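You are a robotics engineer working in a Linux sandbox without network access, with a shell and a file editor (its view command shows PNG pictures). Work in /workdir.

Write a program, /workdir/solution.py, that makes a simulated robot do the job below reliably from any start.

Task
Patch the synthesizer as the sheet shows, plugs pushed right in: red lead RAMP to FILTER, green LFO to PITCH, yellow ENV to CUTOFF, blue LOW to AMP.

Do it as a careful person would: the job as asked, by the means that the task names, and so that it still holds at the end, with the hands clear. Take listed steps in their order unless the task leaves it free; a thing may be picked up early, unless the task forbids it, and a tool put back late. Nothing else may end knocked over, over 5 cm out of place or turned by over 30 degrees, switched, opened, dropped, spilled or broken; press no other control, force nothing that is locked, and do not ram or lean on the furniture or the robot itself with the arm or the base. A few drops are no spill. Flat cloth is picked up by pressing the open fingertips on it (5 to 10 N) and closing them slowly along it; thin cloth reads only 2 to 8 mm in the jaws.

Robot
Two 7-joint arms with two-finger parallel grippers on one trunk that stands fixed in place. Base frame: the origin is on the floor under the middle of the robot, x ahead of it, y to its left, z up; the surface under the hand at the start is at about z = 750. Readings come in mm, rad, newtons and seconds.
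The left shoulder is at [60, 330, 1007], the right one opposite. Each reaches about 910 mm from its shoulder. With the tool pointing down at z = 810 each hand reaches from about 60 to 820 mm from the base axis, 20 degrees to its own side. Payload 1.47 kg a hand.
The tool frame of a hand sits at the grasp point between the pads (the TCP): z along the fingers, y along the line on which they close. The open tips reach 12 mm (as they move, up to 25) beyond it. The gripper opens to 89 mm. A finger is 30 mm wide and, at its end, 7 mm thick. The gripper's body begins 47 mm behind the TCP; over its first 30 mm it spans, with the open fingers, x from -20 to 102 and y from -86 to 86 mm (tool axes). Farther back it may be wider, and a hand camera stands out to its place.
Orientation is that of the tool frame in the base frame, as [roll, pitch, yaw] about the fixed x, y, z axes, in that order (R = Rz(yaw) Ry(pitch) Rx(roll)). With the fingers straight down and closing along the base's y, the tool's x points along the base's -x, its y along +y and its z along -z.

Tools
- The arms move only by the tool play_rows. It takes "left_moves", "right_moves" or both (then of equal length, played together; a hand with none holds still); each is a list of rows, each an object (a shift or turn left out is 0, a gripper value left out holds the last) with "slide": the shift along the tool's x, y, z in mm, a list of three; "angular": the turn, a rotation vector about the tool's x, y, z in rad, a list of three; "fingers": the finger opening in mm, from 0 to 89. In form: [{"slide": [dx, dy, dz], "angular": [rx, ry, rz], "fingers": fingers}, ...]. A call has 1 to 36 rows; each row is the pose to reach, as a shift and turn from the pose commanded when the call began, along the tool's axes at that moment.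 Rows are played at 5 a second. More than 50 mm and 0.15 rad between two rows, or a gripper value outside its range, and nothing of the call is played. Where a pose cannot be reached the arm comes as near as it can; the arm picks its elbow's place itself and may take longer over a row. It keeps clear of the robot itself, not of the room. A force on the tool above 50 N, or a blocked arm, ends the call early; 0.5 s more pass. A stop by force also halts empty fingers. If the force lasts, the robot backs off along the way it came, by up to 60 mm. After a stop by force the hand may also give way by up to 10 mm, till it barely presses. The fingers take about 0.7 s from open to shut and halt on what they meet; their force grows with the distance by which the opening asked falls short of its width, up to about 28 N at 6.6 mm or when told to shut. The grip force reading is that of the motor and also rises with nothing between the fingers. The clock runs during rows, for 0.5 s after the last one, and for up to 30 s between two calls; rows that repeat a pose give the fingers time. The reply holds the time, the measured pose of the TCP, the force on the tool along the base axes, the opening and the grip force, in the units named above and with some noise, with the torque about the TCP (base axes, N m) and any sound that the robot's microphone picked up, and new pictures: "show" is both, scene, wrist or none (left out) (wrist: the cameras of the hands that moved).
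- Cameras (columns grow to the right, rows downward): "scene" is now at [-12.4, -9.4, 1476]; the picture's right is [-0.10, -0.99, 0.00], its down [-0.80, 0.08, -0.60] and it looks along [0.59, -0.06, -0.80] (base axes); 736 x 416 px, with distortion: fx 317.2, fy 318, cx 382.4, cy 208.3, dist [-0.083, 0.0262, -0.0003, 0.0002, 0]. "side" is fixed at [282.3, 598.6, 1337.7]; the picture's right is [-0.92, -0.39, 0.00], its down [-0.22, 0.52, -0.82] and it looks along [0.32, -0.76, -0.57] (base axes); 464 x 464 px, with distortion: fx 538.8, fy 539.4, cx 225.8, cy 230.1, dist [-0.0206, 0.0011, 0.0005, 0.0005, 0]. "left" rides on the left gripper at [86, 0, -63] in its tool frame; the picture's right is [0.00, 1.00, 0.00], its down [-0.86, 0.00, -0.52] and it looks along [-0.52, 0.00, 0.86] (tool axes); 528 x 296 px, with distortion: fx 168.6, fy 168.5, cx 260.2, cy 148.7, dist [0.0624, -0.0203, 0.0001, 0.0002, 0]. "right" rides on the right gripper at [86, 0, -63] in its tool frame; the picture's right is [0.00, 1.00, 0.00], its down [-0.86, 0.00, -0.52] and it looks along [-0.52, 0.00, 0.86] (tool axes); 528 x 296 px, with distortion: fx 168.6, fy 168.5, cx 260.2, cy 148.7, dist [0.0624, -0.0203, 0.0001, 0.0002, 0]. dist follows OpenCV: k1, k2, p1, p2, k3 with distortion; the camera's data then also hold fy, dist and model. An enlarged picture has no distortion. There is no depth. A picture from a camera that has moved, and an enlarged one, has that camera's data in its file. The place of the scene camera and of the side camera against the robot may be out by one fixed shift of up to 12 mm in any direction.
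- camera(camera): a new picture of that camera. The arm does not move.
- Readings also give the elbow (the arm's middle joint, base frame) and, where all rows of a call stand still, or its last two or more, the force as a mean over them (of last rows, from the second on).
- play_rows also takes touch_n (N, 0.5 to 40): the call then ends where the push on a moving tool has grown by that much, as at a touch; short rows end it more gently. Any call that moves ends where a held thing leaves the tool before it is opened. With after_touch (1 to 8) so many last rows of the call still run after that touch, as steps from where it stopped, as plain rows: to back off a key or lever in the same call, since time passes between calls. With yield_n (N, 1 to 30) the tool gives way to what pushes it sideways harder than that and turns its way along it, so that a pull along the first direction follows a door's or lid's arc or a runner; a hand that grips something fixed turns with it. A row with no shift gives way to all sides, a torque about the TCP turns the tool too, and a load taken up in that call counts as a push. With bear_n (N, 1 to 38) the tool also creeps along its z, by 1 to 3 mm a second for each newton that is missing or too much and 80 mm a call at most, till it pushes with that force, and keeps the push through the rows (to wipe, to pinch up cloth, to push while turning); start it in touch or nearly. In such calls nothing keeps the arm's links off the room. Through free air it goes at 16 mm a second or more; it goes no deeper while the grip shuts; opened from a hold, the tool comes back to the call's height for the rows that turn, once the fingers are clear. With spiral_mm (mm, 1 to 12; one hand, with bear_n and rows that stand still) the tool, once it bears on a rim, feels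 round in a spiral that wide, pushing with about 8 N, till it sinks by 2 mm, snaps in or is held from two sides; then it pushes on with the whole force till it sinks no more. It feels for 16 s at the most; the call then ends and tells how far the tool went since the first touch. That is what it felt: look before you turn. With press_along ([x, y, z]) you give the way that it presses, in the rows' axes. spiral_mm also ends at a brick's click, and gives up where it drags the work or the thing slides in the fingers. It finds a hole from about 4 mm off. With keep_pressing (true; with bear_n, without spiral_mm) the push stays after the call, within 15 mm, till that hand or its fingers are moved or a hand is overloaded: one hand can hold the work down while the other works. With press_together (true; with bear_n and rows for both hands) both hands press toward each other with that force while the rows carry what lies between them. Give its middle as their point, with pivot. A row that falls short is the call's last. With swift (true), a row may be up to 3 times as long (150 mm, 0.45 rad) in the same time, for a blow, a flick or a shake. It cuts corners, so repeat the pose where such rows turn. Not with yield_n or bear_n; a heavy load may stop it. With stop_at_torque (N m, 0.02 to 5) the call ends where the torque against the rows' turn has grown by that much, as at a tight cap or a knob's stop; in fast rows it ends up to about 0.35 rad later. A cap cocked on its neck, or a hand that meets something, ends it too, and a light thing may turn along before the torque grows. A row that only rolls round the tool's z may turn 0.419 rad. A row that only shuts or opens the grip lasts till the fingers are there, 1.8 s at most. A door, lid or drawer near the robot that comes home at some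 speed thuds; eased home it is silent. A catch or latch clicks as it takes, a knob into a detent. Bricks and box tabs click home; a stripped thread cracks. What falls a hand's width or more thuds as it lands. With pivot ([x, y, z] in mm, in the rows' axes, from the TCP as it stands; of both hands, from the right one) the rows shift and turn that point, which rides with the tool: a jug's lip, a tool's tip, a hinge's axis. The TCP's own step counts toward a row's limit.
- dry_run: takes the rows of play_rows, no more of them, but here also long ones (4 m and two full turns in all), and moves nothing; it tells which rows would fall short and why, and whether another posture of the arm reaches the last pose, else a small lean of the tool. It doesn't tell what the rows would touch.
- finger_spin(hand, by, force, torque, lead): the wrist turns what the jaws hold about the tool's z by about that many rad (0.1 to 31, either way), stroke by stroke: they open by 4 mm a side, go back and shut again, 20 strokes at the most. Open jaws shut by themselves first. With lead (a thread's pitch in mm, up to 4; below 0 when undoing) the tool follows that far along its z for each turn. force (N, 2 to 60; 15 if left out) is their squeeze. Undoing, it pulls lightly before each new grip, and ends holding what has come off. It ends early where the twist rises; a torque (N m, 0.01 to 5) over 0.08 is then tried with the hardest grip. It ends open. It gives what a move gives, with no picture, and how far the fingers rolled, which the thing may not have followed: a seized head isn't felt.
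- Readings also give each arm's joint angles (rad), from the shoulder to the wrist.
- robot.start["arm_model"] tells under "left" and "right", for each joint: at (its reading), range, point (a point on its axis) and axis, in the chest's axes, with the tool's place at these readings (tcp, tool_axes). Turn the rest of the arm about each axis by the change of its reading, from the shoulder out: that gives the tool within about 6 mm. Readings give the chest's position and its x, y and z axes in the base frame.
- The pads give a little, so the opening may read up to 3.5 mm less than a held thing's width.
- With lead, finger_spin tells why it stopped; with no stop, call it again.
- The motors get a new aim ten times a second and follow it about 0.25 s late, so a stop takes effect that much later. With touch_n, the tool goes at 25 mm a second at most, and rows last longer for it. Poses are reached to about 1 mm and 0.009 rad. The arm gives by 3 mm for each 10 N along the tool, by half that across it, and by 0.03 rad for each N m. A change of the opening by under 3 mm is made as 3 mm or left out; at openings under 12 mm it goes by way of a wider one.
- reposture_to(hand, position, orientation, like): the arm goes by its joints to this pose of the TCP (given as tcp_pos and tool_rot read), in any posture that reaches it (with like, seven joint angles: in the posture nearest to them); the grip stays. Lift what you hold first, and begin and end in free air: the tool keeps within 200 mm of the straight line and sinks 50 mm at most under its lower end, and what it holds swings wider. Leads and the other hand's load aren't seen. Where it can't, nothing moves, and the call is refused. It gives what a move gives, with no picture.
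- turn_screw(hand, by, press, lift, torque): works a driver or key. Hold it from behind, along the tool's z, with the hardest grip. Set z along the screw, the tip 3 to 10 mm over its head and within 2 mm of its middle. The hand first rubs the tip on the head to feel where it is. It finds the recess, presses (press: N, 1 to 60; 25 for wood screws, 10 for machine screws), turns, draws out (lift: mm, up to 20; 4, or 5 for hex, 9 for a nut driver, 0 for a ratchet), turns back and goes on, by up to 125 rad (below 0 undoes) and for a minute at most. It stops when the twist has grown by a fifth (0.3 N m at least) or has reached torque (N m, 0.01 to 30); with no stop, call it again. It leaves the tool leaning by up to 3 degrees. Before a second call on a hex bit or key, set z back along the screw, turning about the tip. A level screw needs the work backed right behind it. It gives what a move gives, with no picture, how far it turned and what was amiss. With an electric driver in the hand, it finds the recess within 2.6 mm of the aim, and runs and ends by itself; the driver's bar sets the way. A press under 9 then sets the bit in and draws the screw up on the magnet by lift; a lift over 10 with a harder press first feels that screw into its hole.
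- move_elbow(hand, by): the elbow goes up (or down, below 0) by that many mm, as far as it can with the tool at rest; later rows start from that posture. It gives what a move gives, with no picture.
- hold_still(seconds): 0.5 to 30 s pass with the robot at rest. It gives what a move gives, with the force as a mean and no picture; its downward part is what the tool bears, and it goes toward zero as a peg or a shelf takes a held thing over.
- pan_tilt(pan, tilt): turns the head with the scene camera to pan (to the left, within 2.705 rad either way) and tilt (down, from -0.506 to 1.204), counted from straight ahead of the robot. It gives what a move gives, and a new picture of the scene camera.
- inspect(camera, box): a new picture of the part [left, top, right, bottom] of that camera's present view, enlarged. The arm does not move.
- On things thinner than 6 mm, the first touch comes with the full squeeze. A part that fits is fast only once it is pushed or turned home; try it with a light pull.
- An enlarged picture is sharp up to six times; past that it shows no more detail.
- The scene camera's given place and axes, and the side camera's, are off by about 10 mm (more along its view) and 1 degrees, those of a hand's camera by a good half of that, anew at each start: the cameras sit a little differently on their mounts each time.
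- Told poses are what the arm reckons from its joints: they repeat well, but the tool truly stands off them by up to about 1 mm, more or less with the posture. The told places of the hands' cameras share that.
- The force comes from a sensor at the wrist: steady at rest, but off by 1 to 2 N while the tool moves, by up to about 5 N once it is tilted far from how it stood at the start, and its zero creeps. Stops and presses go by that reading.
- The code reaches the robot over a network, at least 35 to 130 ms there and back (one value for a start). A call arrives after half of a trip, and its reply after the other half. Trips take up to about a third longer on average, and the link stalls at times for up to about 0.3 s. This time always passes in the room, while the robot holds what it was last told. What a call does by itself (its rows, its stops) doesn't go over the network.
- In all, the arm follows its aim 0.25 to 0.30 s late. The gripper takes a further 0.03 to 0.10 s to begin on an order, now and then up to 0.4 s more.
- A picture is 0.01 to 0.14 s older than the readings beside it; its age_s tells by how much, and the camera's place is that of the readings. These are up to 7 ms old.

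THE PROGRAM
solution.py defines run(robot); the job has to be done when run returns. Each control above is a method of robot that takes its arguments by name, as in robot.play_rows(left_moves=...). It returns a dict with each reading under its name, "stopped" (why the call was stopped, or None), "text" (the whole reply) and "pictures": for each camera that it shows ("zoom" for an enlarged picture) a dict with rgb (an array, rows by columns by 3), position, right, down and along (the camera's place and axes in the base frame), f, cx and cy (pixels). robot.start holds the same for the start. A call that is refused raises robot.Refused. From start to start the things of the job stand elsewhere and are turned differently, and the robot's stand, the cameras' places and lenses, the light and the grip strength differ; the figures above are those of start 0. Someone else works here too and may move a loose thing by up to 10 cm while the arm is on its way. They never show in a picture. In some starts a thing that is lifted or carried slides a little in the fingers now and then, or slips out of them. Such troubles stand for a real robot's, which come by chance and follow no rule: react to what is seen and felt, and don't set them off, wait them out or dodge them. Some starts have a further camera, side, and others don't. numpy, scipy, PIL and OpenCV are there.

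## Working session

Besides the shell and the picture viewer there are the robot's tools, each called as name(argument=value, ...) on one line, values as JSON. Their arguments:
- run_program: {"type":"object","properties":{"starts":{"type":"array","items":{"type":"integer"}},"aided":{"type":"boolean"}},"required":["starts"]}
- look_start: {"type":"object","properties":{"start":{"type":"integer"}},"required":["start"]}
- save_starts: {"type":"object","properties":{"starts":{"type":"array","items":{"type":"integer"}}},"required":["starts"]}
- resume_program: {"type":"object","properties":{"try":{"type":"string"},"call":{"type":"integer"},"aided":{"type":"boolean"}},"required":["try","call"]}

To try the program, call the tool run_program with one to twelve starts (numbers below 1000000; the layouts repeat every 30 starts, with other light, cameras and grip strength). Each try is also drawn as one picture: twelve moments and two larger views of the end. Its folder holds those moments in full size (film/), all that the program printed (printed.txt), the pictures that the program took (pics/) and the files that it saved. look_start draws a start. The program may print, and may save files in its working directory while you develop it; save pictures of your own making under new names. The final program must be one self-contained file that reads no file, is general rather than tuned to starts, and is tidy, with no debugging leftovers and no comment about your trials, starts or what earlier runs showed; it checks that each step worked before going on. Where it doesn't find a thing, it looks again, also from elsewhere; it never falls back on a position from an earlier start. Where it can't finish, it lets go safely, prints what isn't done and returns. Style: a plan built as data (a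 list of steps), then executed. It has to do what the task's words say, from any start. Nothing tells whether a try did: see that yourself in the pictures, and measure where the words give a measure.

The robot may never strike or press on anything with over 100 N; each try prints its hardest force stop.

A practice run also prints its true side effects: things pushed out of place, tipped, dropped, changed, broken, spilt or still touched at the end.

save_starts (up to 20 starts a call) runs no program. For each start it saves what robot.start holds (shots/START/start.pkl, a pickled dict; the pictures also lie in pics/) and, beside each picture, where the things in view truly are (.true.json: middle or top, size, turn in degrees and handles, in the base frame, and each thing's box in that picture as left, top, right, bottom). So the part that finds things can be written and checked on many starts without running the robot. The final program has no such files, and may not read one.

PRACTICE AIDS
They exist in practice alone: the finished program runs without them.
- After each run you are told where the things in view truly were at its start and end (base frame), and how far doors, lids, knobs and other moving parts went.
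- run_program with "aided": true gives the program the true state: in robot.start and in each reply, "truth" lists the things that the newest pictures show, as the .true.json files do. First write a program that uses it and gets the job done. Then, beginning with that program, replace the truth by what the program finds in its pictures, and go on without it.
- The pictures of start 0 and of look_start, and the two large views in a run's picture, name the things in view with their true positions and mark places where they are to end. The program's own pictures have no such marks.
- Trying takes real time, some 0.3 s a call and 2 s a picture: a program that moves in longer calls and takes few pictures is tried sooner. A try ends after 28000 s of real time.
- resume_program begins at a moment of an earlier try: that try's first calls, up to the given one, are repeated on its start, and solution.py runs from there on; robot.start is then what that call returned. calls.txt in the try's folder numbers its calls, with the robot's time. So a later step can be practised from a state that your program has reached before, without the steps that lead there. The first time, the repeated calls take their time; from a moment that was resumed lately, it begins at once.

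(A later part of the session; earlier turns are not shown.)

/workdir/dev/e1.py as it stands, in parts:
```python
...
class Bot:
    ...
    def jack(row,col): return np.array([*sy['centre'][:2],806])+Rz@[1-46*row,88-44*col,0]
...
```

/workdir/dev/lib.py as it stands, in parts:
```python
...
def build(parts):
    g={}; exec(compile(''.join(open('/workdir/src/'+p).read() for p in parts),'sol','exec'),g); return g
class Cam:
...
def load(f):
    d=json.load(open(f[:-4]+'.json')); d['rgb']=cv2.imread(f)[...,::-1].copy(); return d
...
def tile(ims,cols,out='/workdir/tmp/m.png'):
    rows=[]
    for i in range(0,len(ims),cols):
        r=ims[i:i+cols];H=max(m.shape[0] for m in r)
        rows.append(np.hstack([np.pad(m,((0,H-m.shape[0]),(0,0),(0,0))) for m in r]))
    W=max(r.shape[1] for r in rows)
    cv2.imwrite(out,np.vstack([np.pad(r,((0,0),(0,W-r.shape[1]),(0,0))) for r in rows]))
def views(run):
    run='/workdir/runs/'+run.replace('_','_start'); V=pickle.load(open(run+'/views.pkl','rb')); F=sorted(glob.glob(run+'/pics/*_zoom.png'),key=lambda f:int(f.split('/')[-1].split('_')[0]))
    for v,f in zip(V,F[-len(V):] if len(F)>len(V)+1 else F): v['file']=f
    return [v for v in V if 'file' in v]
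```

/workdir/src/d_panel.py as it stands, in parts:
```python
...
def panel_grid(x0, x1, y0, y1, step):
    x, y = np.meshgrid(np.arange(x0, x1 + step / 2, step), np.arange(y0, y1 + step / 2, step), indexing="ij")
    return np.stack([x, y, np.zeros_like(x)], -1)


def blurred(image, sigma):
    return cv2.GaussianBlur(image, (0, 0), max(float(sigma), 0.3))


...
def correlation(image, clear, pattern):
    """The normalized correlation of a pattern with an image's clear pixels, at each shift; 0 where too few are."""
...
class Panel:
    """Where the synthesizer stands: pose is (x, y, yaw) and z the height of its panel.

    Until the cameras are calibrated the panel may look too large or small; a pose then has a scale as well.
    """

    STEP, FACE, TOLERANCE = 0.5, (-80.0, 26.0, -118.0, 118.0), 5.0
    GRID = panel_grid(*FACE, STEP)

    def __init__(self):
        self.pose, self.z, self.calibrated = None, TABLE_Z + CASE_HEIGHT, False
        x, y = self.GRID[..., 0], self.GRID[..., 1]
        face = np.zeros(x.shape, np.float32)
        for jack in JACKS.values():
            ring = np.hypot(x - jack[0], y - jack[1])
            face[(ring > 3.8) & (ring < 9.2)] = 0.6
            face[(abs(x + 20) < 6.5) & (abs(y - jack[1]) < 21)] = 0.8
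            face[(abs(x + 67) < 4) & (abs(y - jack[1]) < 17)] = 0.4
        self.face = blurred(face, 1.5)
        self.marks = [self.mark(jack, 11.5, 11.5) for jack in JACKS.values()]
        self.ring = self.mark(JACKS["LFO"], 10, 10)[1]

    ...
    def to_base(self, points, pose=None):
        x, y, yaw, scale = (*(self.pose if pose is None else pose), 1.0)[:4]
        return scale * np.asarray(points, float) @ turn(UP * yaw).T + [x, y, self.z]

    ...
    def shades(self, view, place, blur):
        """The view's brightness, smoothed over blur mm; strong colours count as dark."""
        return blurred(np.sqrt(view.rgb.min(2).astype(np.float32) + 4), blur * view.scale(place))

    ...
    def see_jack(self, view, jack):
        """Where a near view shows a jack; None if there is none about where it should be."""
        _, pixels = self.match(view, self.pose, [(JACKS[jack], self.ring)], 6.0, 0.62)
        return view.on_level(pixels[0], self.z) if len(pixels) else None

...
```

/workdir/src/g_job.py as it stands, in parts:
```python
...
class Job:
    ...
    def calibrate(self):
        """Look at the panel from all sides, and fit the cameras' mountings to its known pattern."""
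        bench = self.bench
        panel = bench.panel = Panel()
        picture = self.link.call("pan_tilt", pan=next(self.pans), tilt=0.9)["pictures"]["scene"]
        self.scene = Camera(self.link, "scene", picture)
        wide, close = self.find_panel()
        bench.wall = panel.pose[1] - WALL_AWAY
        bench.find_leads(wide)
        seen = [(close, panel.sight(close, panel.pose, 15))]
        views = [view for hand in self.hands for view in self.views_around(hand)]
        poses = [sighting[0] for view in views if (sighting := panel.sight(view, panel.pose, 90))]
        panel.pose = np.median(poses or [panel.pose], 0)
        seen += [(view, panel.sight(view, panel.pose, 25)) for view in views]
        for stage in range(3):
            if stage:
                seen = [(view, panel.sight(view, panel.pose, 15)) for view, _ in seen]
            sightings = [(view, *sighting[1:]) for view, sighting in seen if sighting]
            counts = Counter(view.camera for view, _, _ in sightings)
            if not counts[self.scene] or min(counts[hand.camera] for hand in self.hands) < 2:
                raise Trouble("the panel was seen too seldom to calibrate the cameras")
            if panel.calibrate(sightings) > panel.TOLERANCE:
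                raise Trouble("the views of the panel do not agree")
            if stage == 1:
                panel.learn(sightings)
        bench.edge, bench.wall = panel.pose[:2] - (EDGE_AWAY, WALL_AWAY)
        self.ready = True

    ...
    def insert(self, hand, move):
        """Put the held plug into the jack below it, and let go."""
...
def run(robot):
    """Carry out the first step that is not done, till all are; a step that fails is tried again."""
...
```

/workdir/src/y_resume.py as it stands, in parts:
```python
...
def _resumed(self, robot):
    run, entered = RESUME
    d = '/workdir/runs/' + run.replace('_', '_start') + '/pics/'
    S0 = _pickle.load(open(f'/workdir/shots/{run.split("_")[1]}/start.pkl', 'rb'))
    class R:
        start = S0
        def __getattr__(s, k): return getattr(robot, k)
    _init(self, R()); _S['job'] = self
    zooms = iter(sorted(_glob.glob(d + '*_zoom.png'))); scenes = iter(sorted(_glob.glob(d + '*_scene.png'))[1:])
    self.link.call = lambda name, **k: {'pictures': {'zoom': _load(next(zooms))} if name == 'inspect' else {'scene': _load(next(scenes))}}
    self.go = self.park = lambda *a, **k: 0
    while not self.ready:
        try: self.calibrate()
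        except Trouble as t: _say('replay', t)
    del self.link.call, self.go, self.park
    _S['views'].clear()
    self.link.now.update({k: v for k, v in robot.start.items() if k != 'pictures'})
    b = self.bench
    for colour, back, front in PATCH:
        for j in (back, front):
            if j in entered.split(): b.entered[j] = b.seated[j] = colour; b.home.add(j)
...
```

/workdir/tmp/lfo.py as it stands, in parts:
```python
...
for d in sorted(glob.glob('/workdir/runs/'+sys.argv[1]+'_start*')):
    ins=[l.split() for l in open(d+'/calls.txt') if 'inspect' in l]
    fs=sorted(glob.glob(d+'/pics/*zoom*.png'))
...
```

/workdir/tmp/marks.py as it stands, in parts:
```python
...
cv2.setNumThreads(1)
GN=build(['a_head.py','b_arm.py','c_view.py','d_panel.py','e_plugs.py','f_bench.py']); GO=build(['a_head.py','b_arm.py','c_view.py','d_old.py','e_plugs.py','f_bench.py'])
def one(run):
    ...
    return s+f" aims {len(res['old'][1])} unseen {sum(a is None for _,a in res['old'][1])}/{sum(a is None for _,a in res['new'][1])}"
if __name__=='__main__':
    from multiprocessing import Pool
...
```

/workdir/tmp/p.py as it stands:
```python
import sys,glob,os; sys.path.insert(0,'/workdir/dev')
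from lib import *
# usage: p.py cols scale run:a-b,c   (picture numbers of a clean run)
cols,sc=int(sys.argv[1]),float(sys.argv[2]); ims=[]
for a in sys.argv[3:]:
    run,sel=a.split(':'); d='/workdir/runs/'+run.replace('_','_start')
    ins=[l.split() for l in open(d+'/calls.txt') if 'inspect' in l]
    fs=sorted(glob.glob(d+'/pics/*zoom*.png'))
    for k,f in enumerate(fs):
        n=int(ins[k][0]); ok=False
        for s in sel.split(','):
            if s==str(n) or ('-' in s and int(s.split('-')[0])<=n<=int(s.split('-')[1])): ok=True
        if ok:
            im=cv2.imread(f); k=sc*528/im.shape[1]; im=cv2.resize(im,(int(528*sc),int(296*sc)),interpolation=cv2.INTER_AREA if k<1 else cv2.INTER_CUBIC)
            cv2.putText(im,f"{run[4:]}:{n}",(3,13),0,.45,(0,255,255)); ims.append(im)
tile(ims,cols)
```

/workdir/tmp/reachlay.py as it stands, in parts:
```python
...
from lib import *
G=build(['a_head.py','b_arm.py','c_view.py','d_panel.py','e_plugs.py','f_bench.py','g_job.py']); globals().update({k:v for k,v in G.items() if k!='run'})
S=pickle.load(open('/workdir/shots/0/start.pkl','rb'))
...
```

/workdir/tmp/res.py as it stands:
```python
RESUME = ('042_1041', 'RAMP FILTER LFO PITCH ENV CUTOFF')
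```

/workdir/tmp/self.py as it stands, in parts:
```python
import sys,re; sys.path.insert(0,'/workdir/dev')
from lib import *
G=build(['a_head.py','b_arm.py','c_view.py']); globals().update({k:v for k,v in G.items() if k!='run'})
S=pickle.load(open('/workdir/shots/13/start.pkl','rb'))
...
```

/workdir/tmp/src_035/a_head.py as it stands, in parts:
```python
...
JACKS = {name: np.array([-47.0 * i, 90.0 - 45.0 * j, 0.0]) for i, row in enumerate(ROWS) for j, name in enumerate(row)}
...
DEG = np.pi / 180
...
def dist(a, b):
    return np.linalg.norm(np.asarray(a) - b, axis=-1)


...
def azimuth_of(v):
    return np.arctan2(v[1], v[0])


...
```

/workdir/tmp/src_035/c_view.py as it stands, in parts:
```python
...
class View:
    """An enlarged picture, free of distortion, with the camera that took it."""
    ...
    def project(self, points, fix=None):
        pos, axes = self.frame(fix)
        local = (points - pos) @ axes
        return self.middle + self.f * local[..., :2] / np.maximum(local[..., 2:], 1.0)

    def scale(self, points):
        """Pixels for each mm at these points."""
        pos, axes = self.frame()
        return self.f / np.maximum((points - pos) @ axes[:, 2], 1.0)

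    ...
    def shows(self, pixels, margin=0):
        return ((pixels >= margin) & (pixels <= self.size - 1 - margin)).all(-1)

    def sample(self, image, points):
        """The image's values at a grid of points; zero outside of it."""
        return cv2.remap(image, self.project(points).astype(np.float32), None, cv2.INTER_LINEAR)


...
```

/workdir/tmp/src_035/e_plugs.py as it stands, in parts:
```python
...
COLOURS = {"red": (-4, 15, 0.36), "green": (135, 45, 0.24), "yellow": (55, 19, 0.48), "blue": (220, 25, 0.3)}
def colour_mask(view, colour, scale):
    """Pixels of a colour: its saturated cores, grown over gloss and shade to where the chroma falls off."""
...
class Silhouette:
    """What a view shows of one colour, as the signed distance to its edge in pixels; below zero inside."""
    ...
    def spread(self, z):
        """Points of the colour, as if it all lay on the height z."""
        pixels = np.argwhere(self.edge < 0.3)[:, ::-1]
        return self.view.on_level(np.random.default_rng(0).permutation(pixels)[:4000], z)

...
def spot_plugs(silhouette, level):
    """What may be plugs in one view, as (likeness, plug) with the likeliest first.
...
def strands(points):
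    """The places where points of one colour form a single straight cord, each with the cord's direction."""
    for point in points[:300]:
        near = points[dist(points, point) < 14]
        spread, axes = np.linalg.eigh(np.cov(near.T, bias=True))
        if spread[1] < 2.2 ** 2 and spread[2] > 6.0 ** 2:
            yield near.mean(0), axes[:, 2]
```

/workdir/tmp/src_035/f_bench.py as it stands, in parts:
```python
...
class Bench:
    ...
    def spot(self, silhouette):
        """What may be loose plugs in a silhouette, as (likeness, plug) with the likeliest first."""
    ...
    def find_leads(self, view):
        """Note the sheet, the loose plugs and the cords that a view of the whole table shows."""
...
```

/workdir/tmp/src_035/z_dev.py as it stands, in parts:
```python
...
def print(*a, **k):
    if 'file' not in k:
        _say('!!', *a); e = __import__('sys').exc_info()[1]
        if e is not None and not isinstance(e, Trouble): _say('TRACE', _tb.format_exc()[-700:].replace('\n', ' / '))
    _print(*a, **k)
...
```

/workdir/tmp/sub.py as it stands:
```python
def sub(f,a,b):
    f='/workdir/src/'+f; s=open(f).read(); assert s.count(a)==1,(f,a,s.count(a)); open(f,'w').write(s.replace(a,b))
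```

```bash
cd /workdir; ls shots | tr '\n' ' '; python3 - <<'EOF'
import json,glob
for s in range(30):
    try: T=json.load(open(f'/workdir/shots/{s}/pics/000_side.true.json'))
    except Exception:
        try: T=json.load(open(f'/workdir/shots/{s}/pics/000_scene.true.json'))
        except Exception: print(s,'-'); continue
    T=T if isinstance(T,list) else T.get('things',T)
    print(s,[(t['name'][0],[round(x) for x in t['size']]) for t in T if 'patch lead' in t['name']])
EOF
```

```text
0 1 10 1041 11 12 13 14 15 16 17 18 19 2 20 21 22 23 24 25 26 27 28 29 3 4 5 6 7 8 9 Traceback (most recent call last):
  File "<stdin>", line 8, in <module>
KeyError: 'size'
```

```bash
cd /workdir; cat > tmp/rp.py <<'EOF'
import sys; sys.path.insert(0,'/workdir/dev')
from lib import *
def replay(run, entered, parts=None):
    G=build(parts or ['a_head.py','b_arm.py','c_view.py','d_panel.py','e_plugs.py','f_bench.py','g_job.py'])
    d='/workdir/runs/'+run.replace('_','_start')
    S0=pickle.load(open(f'/workdir/shots/{run.split("_")[1]}/start.pkl','rb'))
    class R: start=S0
    job=G['Job'](R())
    fs=sorted(glob.glob(d+'/pics/*_zoom.png')); ins=[int(l.split()[0]) for l in open(d+'/calls.txt') if 'inspect' in l]
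    zooms=iter(fs); scenes=iter(sorted(glob.glob(d+'/pics/*_scene.png'))[1:])
    job.link.call=lambda name,**k:{'pictures':{'zoom':load(next(zooms))} if name=='inspect' else {'scene':load(next(scenes))}}
    job.go=job.park=lambda *a,**k:0
    while not job.ready:
        try: job.calibrate()
        except G['Trouble'] as t: print(t)
    b=job.bench
    for colour,back,front in G['PATCH']:
        for j in (back,front):
            if j in entered.split(): b.entered[j]=b.seated[j]=colour; b.home.add(j)
    pic=dict(zip(ins,fs))
    view=lambda n,cam: G['View'](cam,load(pic[n]))
    return G,job,view
EOF
cat > tmp/r41.py <<'EOF'
from rp import *
G,job,view=replay('042_1041','RAMP FILTER LFO PITCH ENV CUTOFF'); globals().update({k:v for k,v in G.items() if k[0]!='_'})
b=job.bench; R=job.hands[1]
def show(p): return f'{(p.shoulder+6.5*p.tail).round()} az{azimuth_of(p.tail)/DEG:.0f} sl{np.arcsin(p.tail[2])/DEG:.0f}'
print('truth [527,-262] az-28; [552,-241] az-75')
for w,a,c,d in ((288,292,294,300),(306,310,312,316),(322,326,328,332),(338,342,344,348)):
    v=view(w,job.scene); print(w,[(round(l,2),show(p)) for l,p in b.spot(Silhouette(v,'blue',b.panel.to_base(np.zeros(3))))])
    b.find_leads(v)
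    for n in (a,c,d):
        s=Silhouette(view(n,R.camera),'blue',np.array([540,-250,757.]))
        print('   ',n,[(round(l,2),show(p)) for l,p in spot_plugs(s,lambda _:b.panel.table)])
for n in (358,366,374,382,390):
    v=view(n,R.camera); t=np.array([540,-255,757.]); pts=Silhouette(v,'blue',t).spread(757)
    print(n,len(pts),[(p.round(),round(dist(p,t))) for p,a in strands(pts)][:8])
EOF
cd tmp; python3 r41.py
```

```text
truth [527,-262] az-28; [552,-241] az-75
288 [(0.79, '[ 628. -297.  757.] az80 sl-0'), (0.75, '[ 551. -247.  757.] az-71 sl0'), (0.7, '[ 609. -260.  757.] az-142 sl0'), (0.67, '[ 529. -263.  757.] az-31 sl-0'), (0.48, '[ 878. -185.  758.] az-46 sl-2'), (0.43, '[ 595. -310.  757.] az159 sl0'), (0.41, '[ 583. -288.  757.] az55 sl0')]
    292 [(0.77, '[ 548. -248.  757.] az-70 sl0'), (0.57, '[ 537. -271.  758.] az-23 sl-1'), (0.54, '[ 521. -263.  757.] az-32 sl1'), (0.18, '[ 583. -307.  757.] az126 sl0')]
    294 [(0.77, '[ 548. -248.  756.] az-71 sl-0'), (0.59, '[ 523. -263.  757.] az-34 sl-0'), (0.58, '[ 573. -292.  758.] az57 sl-1'), (0.48, '[ 537. -271.  758.] az-21 sl-0')]
    300 [(0.81, '[ 523. -263.  756.] az-25 sl1'), (0.6, '[ 554. -270.  759.] az108 sl2')]
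306 [(0.78, '[ 552. -242.  757.] az-68 sl0'), (0.78, '[ 631. -275.  757.] az-92 sl-0'), (0.73, '[ 529. -261.  757.] az-30 sl-0'), (0.67, '[ 611. -259.  757.] az-148 sl0'), (0.55, '[ 554. -273.  757.] az80 sl-0'), (0.49, '[ 585. -306.  757.] az-15 sl-1'), (0.43, '[ 583. -286.  757.] az55 sl0'), (0.2, '[ 577. -300.  757.] az121 sl1')]
    310 [(0.85, '[ 524. -262.  756.] az-25 sl0'), (0.8, '[ 549. -243.  757.] az-74 sl1')]
    312 [(0.85, '[ 524. -263.  756.] az-26 sl1'), (0.84, '[ 549. -243.  756.] az-74 sl1'), (0.39, '[ 563. -279.  757.] az113 sl0')]
    316 [(0.85, '[ 524. -262.  755.] az-25 sl1'), (0.76, '[ 550. -243.  756.] az-73 sl1')]
322 [(0.81, '[ 554. -242.  757.] az-72 sl-0'), (0.79, '[ 631. -275.  757.] az-93 sl-0'), (0.72, '[ 607. -258.  757.] az-135 sl0'), (0.56, '[ 557. -269.  757.] az172 sl-1'), (0.46, '[ 584. -285.  757.] az54 sl-0'), (0.32, '[ 603. -308.  757.] az175 sl0'), (0.19, '[ 577. -300.  757.] az121 sl1')]
    326 [(0.81, '[ 551. -242.  757.] az-76 sl1'), (0.52, '[ 541. -266.  755.] az-28 sl1')]
    328 [(0.85, '[ 551. -242.  757.] az-75 sl1'), (0.83, '[ 531. -264.  757.] az-30 sl0')]
    332 [(0.85, '[ 524. -261.  755.] az-25 sl1'), (0.77, '[ 550. -241.  756.] az-76 sl1')]
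338 [(0.81, '[ 554. -240.  757.] az-75 sl0'), (0.76, '[ 633. -275.  757.] az-97 sl-0'), (0.71, '[ 608. -258.  757.] az-133 sl0'), (0.71, '[ 529. -259.  757.] az-31 sl-0'), (0.58, '[ 554. -272.  757.] az78 sl-0'), (0.44, '[ 597. -308.  757.] az163 sl1'), (0.39, '[ 583. -284.  757.] az54 sl0')]
    342 [(0.85, '[ 524. -261.  757.] az-25 sl0'), (0.8, '[ 551. -240.  757.] az-75 sl1')]
    344 [(0.85, '[ 525. -261.  756.] az-26 sl1'), (0.85, '[ 551. -240.  756.] az-75 sl1'), (0.39, '[ 562. -276.  757.] az110 sl0')]
    348 [(0.85, '[ 524. -260.  755.] az-25 sl1'), (0.75, '[ 551. -241.  756.] az-75 sl1')]
358 2721 []
366 2158 []
374 2704 [(array([ 627., -287.,  757.]), 92)]
382 2161 []
390 2850 []
```

save_starts(starts=[1047,1043])

```text
shots/1047: start.pkl, pics/000_scene.true.json, pics/000_right.true.json, pics/000_left.true.json, pics/000_side.true.json
shots/1043: start.pkl, pics/000_scene.true.json, pics/000_right.true.json, pics/000_left.true.json, pics/000_side.true.json
```

```bash
cd /workdir; python3 tmp/p.py 4 0.66 042_1047:1-175
```

```text
(no output)
```

View /workdir/tmp/m.png

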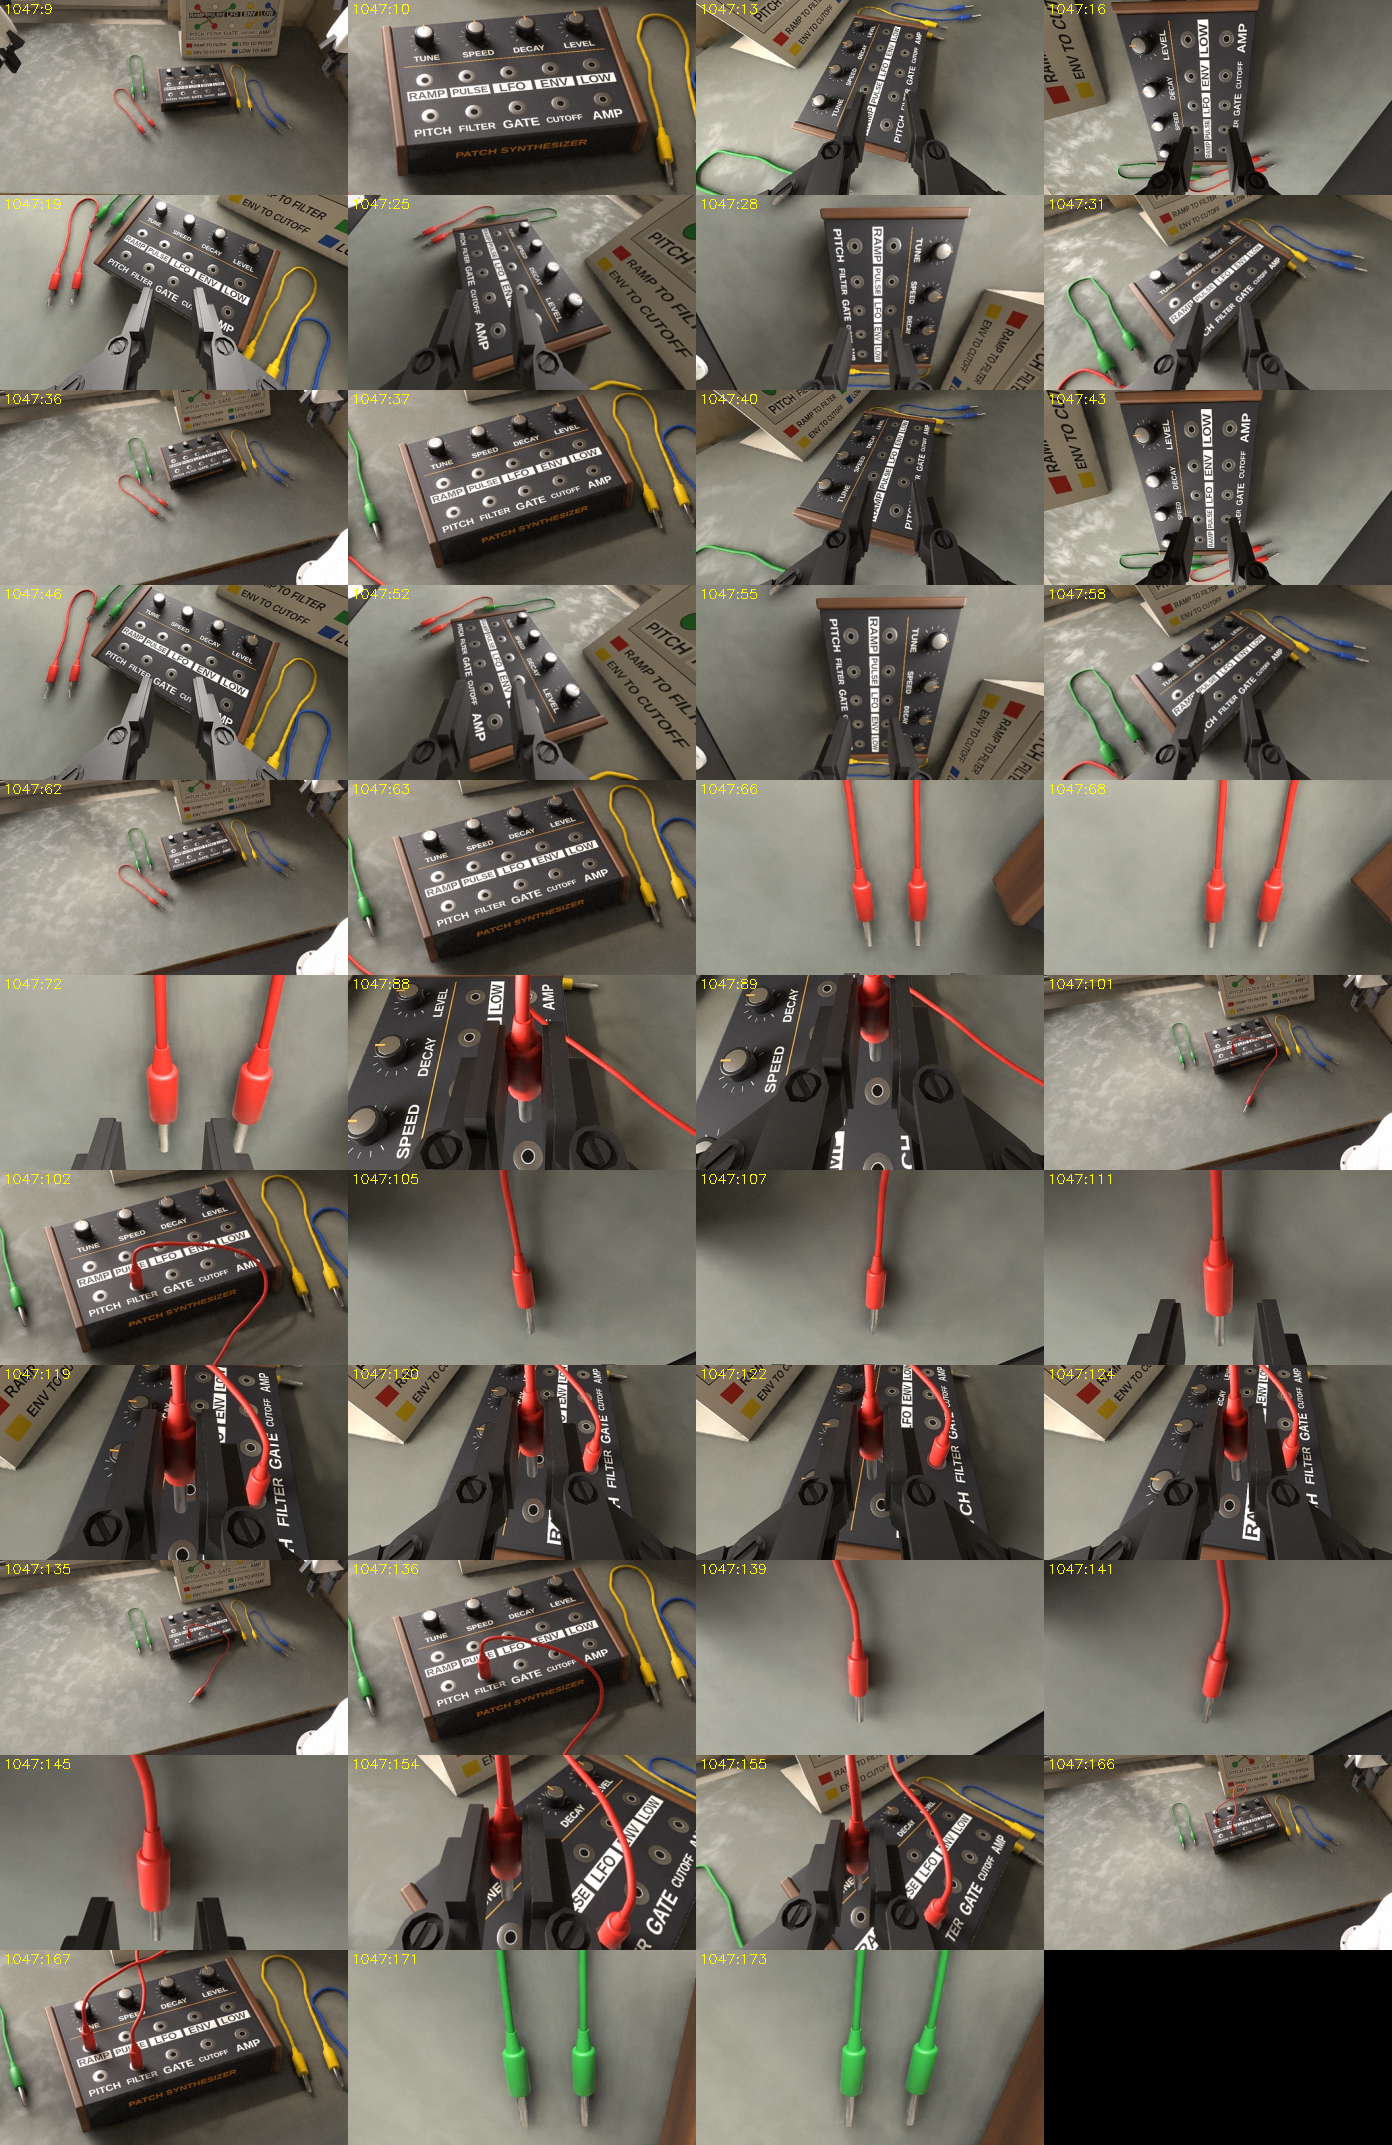

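```bash
cd /workdir/tmp; cat > r47.py <<'EOF'
import rp
from rp import *
_b=rp.build
def build(parts):
    G=_b(parts); P=G['Panel']; s=P.sight; c=P.calibrate; m=P.match
    def sight(p,v,g,r):
        x=s(p,v,g,r); print('  sight',v.camera.name,r,x and (x[0]*[1,1,57.3],len(x[1]))); return x
    def cal(p,S):
        e=c(p,S); print('cal',round(e,2),p.pose*[1,1,57.3],round(p.z,1)); return e
    P.sight=sight; P.calibrate=cal; return G
rp.build=build
G,job,view=replay('042_1047','FILTER'); globals().update({k:v for k,v in G.items() if k[0]!='_'})
b=job.bench; L=job.hands[0]
print([c.fix*[1,1,1,57,57,57] for c in [job.scene]+[h.camera for h in job.hands]])
pk=G['peak']
def peak(s):
    r=pk(s); print('     peak',r); return r
G['peak']=peak
for n,j in ((89,'FILTER'),(120,'RAMP'),(122,'RAMP'),(124,'RAMP'),(155,'RAMP')):
    r=b.panel.see_jack(view(n,L.camera),j); print(n,r if r is None else r-b.panel.to_base(JACKS[j]))
EOF
python3 r47.py
```

```text
  sight scene 60 (array([552.  , -70.89,   7.27]), 7)
  sight scene 15 (array([552.  , -70.9 ,   7.27]), 7)
  sight left 90 None
  sight left 90 None
  sight left 90 (array([564.13, -73.9 ,   7.9 ]), 6)
  sight right 90 (array([555.4 , -77.  ,   7.92]), 8)
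  sight right 90 (array([554.19, -78.44,   7.26]), 6)
  sight right 90 (array([565.75, -73.52,   7.43]), 8)
  sight left 25 None
  sight left 25 None
  sight left 25 (array([564.13, -73.9 ,   7.9 ]), 6)
  sight right 25 (array([555.4 , -77.  ,   7.92]), 8)
  sight right 25 (array([554.19, -78.44,   7.26]), 6)
  sight right 25 (array([565.75, -73.53,   7.43]), 8)
the panel was seen too seldom to calibrate the cameras
  sight scene 60 (array([556.32, -70.55,   7.22]), 9)
  sight scene 15 (array([556.32, -70.55,   7.22]), 9)
  sight left 90 None
  sight left 90 None
  sight left 90 (array([564.27, -73.82,   7.95]), 5)
  sight right 90 (array([555.02, -76.84,   8.07]), 7)
  sight right 90 (array([554.  , -78.38,   7.5 ]), 7)
  sight right 90 (array([565.5 , -73.62,   7.39]), 8)
  sight left 25 None
  sight left 25 (array([563.96, -80.67,   7.47]), 6)
  sight left 25 (array([564.26, -73.82,   7.95]), 5)
  sight right 25 (array([555.15, -76.98,   7.96]), 8)
  sight right 25 (array([554.  , -78.38,   7.5 ]), 7)
  sight right 25 (array([565.5 , -73.63,   7.4 ]), 8)
cal 1.44 [560.02 -77.87   7.33] 806.1
  sight scene 15 (array([560.02, -77.87,   7.33]), 9)
  sight left 15 None
  sight left 15 (array([560.58, -77.1 ,   7.21]), 6)
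  sight left 15 (array([561.67, -77.54,   8.16]), 5)
  sight right 15 (array([559.92, -77.95,   7.81]), 8)
  sight right 15 (array([558.91, -77.48,   7.35]), 7)
  sight right 15 (array([559.69, -78.22,   7.26]), 8)
cal 1.36 [560.05 -77.86   7.31] 806.1
  sight scene 15 (array([559.93, -78.21,   7.13]), 20)
  sight left 15 (array([561.35, -77.11,   8.12]), 16)
  sight left 15 (array([560.7 , -76.9 ,   7.53]), 16)
  sight left 15 (array([561.42, -77.55,   8.01]), 17)
  sight right 15 (array([559.94, -77.95,   7.52]), 18)
  sight right 15 (array([559.62, -77.35,   7.12]), 17)
  sight right 15 (array([559.54, -78.41,   7.3 ]), 18)
cal 1.16 [560.29 -77.79   7.44] 806.2
[array([ 2.41, -2.51,  9.55,  0.19,  0.18, -0.38]), array([ 2.94,  3.29,  4.28, -0.07, -0.16,  0.32]), array([ 5.44,  0.92, 14.13,  0.22,  0.13, -0.06])]
     peak (np.float32(0.6236484), array([11.2, 12.5]))
89 [-0.43  0.2   0.  ]
     peak (np.float32(0.5652844), array([12.85, 13.12]))
120 None
     peak (np.float32(0.30988654), array([13.49, 13.77]))
122 None
     peak (np.float32(0.56240076), array([12.6 , 13.01]))
124 None
     peak (np.float32(0.3770279), array([19.3 , 12.51]))
155 None
```

```bash
cd /workdir/tmp; cat > patches.py <<'EOF'
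import sys; sys.path.insert(0,'/workdir/dev')
from lib import *
from multiprocessing import Pool
G=build(['a_head.py','b_arm.py','c_view.py','d_panel.py','e_plugs.py','f_bench.py','g_job.py']); globals().update({k:v for k,v in G.items() if k[0]!='_'})
def work(run):
    try: V=views(run)
    except Exception as e: return []
    later=[v for v in V if v['tag']!='calibrate']
    fix={}
    for v in later: fix.setdefault(v['cam'],v['fix'])
    if len(fix)<3: return []
    P=Panel(); P.pose,P.z=later[0]['panel']; out=[]
    for v in [v for v in V if v['tag']=='calibrate'][-7:]:
        c=Cam(v['cam']); c.fix=fix[v['cam']]; view=View(c,load(v['file']))
        im=P.shades(view,P.to_base(np.zeros(3)),0.4)
        for name,j in JACKS.items():
            g=P.to_base(panel_grid(-14.5,14.5,-14.5,14.5,0.5)+j)
            if view.shows(view.project(g)).all(): out.append((run,v['n'],v['cam'],name,view.sample(im,g)))
    return out
if __name__=='__main__':
    runs=[r.split('/')[-1].replace('_start','_') for r in sorted(glob.glob('/workdir/runs/0*')) if r.split('/')[-1][:3] in ('028','029','030','032','034','036','041')]
    with Pool(8) as p: R=sum(p.map(work,runs),[])
    pickle.dump(R,open('patches.pkl','wb')); print(len(R),len({r[0] for r in R}))
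EOF
nproc; timeout 550 python3 patches.py
cat > pt2.py <<'EOF'
import sys; sys.path.insert(0,'/workdir/dev')
from lib import *
R=pickle.load(open('patches.pkl','rb'))
runs=sorted({r[0] for r in R}); ims=[]
for run in runs[::2]:
    rs=[r for r in R if r[0]==run and r[3]=='LFO'][:7]
    row=np.hstack([np.clip(r[4]**2,0,255) for r in rs]+[np.zeros((59,59))]*(7-len(rs))).astype(np.uint8)
    ims.append(cv2.cvtColor(row,cv2.COLOR_GRAY2BGR))
tile(ims,3)
EOF
python3 pt2.py
```

```text
2
4409 63
```

View /workdir/tmp/m.png

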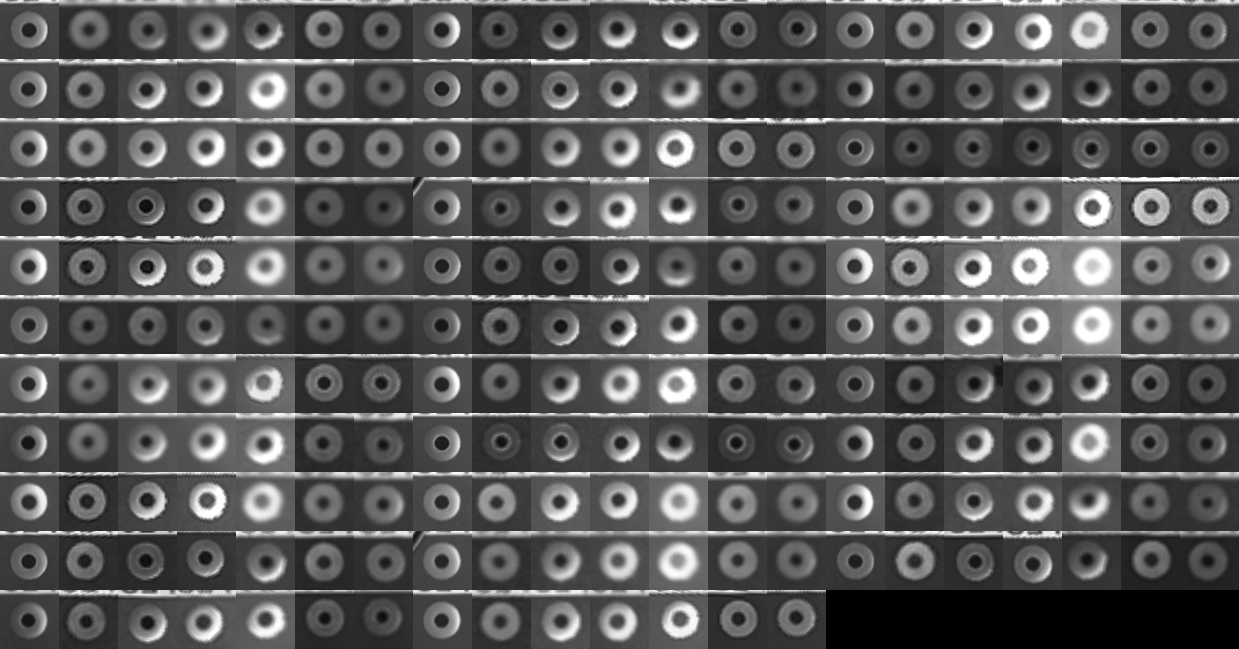

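```bash
cd /workdir/tmp; cat > aimp.py <<'EOF'
import sys; sys.path.insert(0,'/workdir/dev')
from lib import *
from multiprocessing import Pool
G=build(['a_head.py','b_arm.py','c_view.py','d_panel.py','e_plugs.py','f_bench.py','g_job.py']); globals().update({k:v for k,v in G.items() if k[0]!='_'})
def patch(P,view,j):
    place=P.to_base(np.zeros(3))
    leads=np.any([colour_mask(view,c,view.scale(place)) for c in COLOURS],0)
    im,leads=P.shades(view,place,0.4),blurred(leads.astype(np.float32),0.7*view.scale(place))
    g=P.to_base(panel_grid(-16,16,-16,16,0.5)+j)
    return view.sample(im,g),(view.sample(leads,g)<0.1).astype(np.float32)
def work(run):
    try: V=views(run)
    except Exception as e: return []
    out=[]; A=[v for v in V if v['tag']=='aim' and v['held']]
    for k,v in enumerate(A):
        if not k or A[k-1]['n']<v['n']-2: continue
        P=Panel(); P.pose,P.z=v['panel']; c=Cam(v['cam']); c.fix=v['fix']; view=View(c,load(v['file']))
        sh=v['pose'][0]+v['pose'][1]@v['held'][0]
        name=min(JACKS,key=lambda n:dist(P.to_base(JACKS[n])[:2],sh[:2]))
        out.append((run,v['n'],v['cam'],name,*patch(P,view,JACKS[name])))
    return out
if __name__=='__main__':
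    runs=[r.split('/')[-1].replace('_start','_') for r in sorted(glob.glob('/workdir/runs/0*')) if r.split('/')[-1][:3] in ('030','032','034','036','041')]
    with Pool(2) as p: R=sum(p.map(work,runs),[])
    import rp
    G2,job,view=rp.replay('042_1047','FILTER')
    for n,j in ((89,'FILTER'),(120,'RAMP'),(122,'RAMP'),(124,'RAMP'),(155,'RAMP')): R.append(('1047',n,'left',j,*patch(job.bench.panel,view(n,job.hands[0].camera),JACKS[j])))
    pickle.dump(R,open('aimp.pkl','wb')); print(len(R))
EOF
timeout 550 python3 aimp.py
cat > pt3.py <<'EOF'
import sys; sys.path.insert(0,'/workdir/dev')
from lib import *
G=build(['a_head.py','b_arm.py','c_view.py','d_panel.py']); globals().update({k:v for k,v in G.items() if k[0]!='_'})
C=pickle.load(open('patches.pkl','rb')); A=pickle.load(open('aimp.pkl','rb'))
def pat(half,h,rim,r0=3.8):
    g=panel_grid(-half,half,-half,half,.5); r=np.hypot(g[...,0],g[...,1]); f=np.zeros(r.shape,np.float32)
    f[r<9.2]=.6; f[r<r0+1.4]=.6+rim; f[r<r0]=h
    return blurred(f,1.5)
for h,rim,r0 in ((0,0,3.8),(-.3,0,3.8),(-.6,0,3.8),(-1,0,3.8),(-.3,.4,3.8),(-.6,.4,3.8),(-.6,0,3.3),(-.6,.4,3.3),(-.3,.3,3.3),(-1,.5,3.3)):
    p=pat(11.5,h,rim,r0); s=np.array([peak(correlation(r[4],np.ones_like(r[4]),p))[0] for r in C])
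    p=pat(10,h,rim,r0); res=[peak(correlation(r[4],r[5],p)) for r in A]; a=np.array([x[0] for x in res]); off=np.array([np.hypot(*(x[1]*.5-6)) if x[1] is not None else 9 for x in res])
    print(h,rim,r0,'cal >.68',(s>.68).mean().round(3),np.percentile(s,[20,30,50]),'aim >.62',((a>.62)&(off<2.5)).mean().round(3),'wrong',((a>.62)&(off>=2.5)).sum(),np.percentile(a,[5,10,25,50]),'off',np.percentile(off[a>.62],[50,90]),a[-5:])
ims=[]
for r,x in sorted(zip(A,a),key=lambda t:t[1])[:60]:
    im=cv2.cvtColor(cv2.resize(np.clip(r[4]**2*1.6,0,255).astype(np.uint8),None,fx=1.6,fy=1.6),cv2.COLOR_GRAY2BGR); cv2.putText(im,f'{x:.2f}',(0,10),0,.35,(0,255,255)); ims.append(im)
tile(ims,12)
EOF
python3 pt3.py
```

```text
the panel was seen too seldom to calibrate the cameras
431
0 0 3.8 cal >.68 0.858 [0.77 0.82 0.88] aim >.62 0.856 wrong 40 [0.62 0.71 0.77 0.84] off [1.3  2.45] [0.63 0.57 0.31 0.56 0.39]
-0.3 0 3.8 cal >.68 0.859 [0.79 0.84 0.89] aim >.62 0.858 wrong 40 [0.62 0.73 0.8  0.87] off [1.27 2.47] [0.73 0.65 0.37 0.63 0.32]
-0.6 0 3.8 cal >.68 0.836 [0.73 0.8  0.85] aim >.62 0.849 wrong 41 [0.59 0.71 0.79 0.84] off [1.26 2.49] [0.77 0.69 0.4  0.65 0.28]
-1 0 3.8 cal >.68 0.757 [0.64 0.71 0.76] aim >.62 0.833 wrong 39 [0.54 0.66 0.74 0.78] off [1.26 2.49] [0.78 0.69 0.42 0.65 0.27]
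-0.3 0.4 3.8 cal >.68 0.863 [0.78 0.83 0.89] aim >.62 0.858 wrong 42 [0.65 0.75 0.81 0.87] off [1.28 2.49] [0.76 0.69 0.39 0.68 0.33]
-0.6 0.4 3.8 cal >.68 0.853 [0.76 0.82 0.87] aim >.62 0.856 wrong 42 [0.64 0.74 0.81 0.86] off [1.27 2.51] [0.81 0.73 0.42 0.7  0.27]
-0.6 0 3.3 cal >.68 0.858 [0.78 0.83 0.88] aim >.62 0.858 wrong 40 [0.64 0.75 0.82 0.87] off [1.26 2.48] [0.8  0.72 0.42 0.69 0.29]
-0.6 0.4 3.3 cal >.68 0.86 [0.78 0.82 0.87] aim >.62 0.863 wrong 40 [0.67 0.74 0.81 0.86] off [1.27 2.4 ] [0.81 0.74 0.44 0.72 0.31]
-0.3 0.3 3.3 cal >.68 0.863 [0.78 0.83 0.89] aim >.62 0.863 wrong 40 [0.64 0.75 0.8  0.86] off [1.28 2.4 ] [0.74 0.68 0.4  0.67 0.36]
-1 0.5 3.3 cal >.68 0.84 [0.73 0.79 0.84] aim >.62 0.858 wrong 40 [0.64 0.74 0.8  0.84] off [1.25 2.43] [0.85 0.78 0.47 0.75 0.25]
```

View /workdir/tmp/m.png

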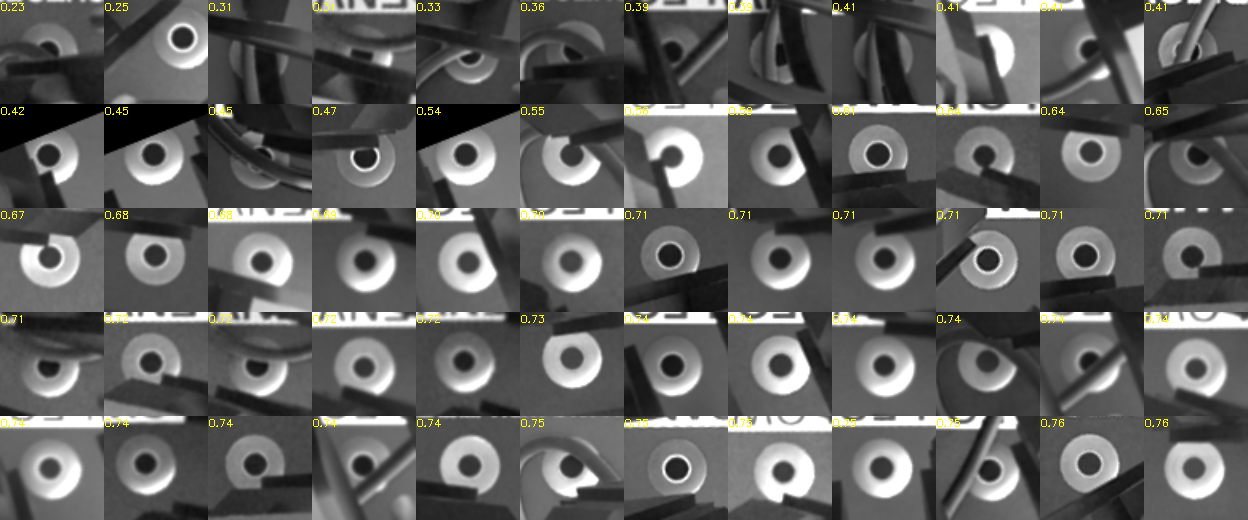

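```bash
cd /workdir; cp -r src tmp/src_042; cd tmp; python3 - <<'EOF'
from sub import sub
sub('d_panel.py','''            ring = np.hypot(x - jack[0], y - jack[1])
            face[(ring > 3.8) & (ring < 9.2)] = 0.6
''','''            for radius, shade in self.JACK:
                face[np.hypot(x - jack[0], y - jack[1]) < radius] = shade
''')
sub('d_panel.py','''    GRID = panel_grid(*FACE, STEP)
''','''    GRID = panel_grid(*FACE, STEP)
    JACK = (9.2, 0.6), (4.8, 1.0), (3.4, -0.5)  # radius and shade of the washer, the rim and the hole
''')
EOF
python3 r47.py
```

```text
  sight scene 60 (array([551.82, -71.19,   7.13]), 10)
  sight scene 15 (array([551.82, -71.19,   7.13]), 10)
  sight left 90 (array([565.15, -81.36,   7.96]), 9)
  sight left 90 (array([563.65, -80.42,   8.09]), 9)
  sight left 90 (array([563.86, -74.11,   7.94]), 9)
  sight right 90 (array([555.33, -77.18,   7.71]), 9)
  sight right 90 (array([554.51, -78.48,   7.25]), 8)
  sight right 90 (array([565.52, -73.84,   7.49]), 9)
  sight left 25 (array([565.15, -81.36,   7.96]), 9)
  sight left 25 (array([563.65, -80.42,   8.09]), 9)
  sight left 25 (array([563.86, -74.11,   7.94]), 9)
  sight right 25 (array([555.33, -77.18,   7.71]), 9)
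  sight right 25 (array([554.51, -78.48,   7.25]), 8)
  sight right 25 (array([565.52, -73.84,   7.49]), 9)
cal 1.33 [560.11 -77.81   7.75] 806.6
  sight scene 15 (array([560.1 , -77.81,   7.74]), 10)
  sight left 15 (array([560.56, -77.76,   7.81]), 9)
  sight left 15 (array([560.39, -77.15,   7.71]), 9)
  sight left 15 (array([561.03, -78.18,   7.69]), 9)
  sight right 15 (array([559.94, -77.9 ,   8.02]), 9)
  sight right 15 (array([559.19, -77.41,   7.4 ]), 8)
  sight right 15 (array([559.36, -78.26,   7.9 ]), 9)
cal 1.28 [560.14 -77.81   7.74] 806.6
  sight scene 15 (array([559.95, -77.95,   7.73]), 20)
  sight left 15 (array([560.69, -77.6 ,   7.62]), 17)
  sight left 15 (array([560.54, -77.31,   7.57]), 16)
  sight left 15 (array([560.77, -78.21,   7.63]), 17)
  sight right 15 (array([559.74, -77.91,   8.11]), 17)
  sight right 15 (array([559.56, -77.08,   7.54]), 17)
  sight right 15 (array([559.21, -78.24,   7.99]), 18)
cal 1.08 [560.06 -77.88   7.71] 806.1
[array([-0.1 , -3.66, 11.14,  0.16,  0.49, -0.51]), array([ 3.22,  1.94,  4.53, -0.42, -0.24,  0.23]), array([ 5.67,  1.26, 14.39,  0.28,  0.09, -0.18])]
     peak (np.float32(0.80318594), array([11.76, 12.85]))
89 [-0.17  0.4   0.  ]
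     peak (np.float32(0.73270464), array([13.64, 12.93]))
120 [0.75 0.57 0.  ]
     peak (np.float32(0.42630085), array([14.41, 13.17]))
122 None
     peak (np.float32(0.7145058), array([13.49, 12.73]))
124 [0.69 0.46 0.  ]
     peak (np.float32(0.31174517), array([20.33, 12.36]))
155 None
```

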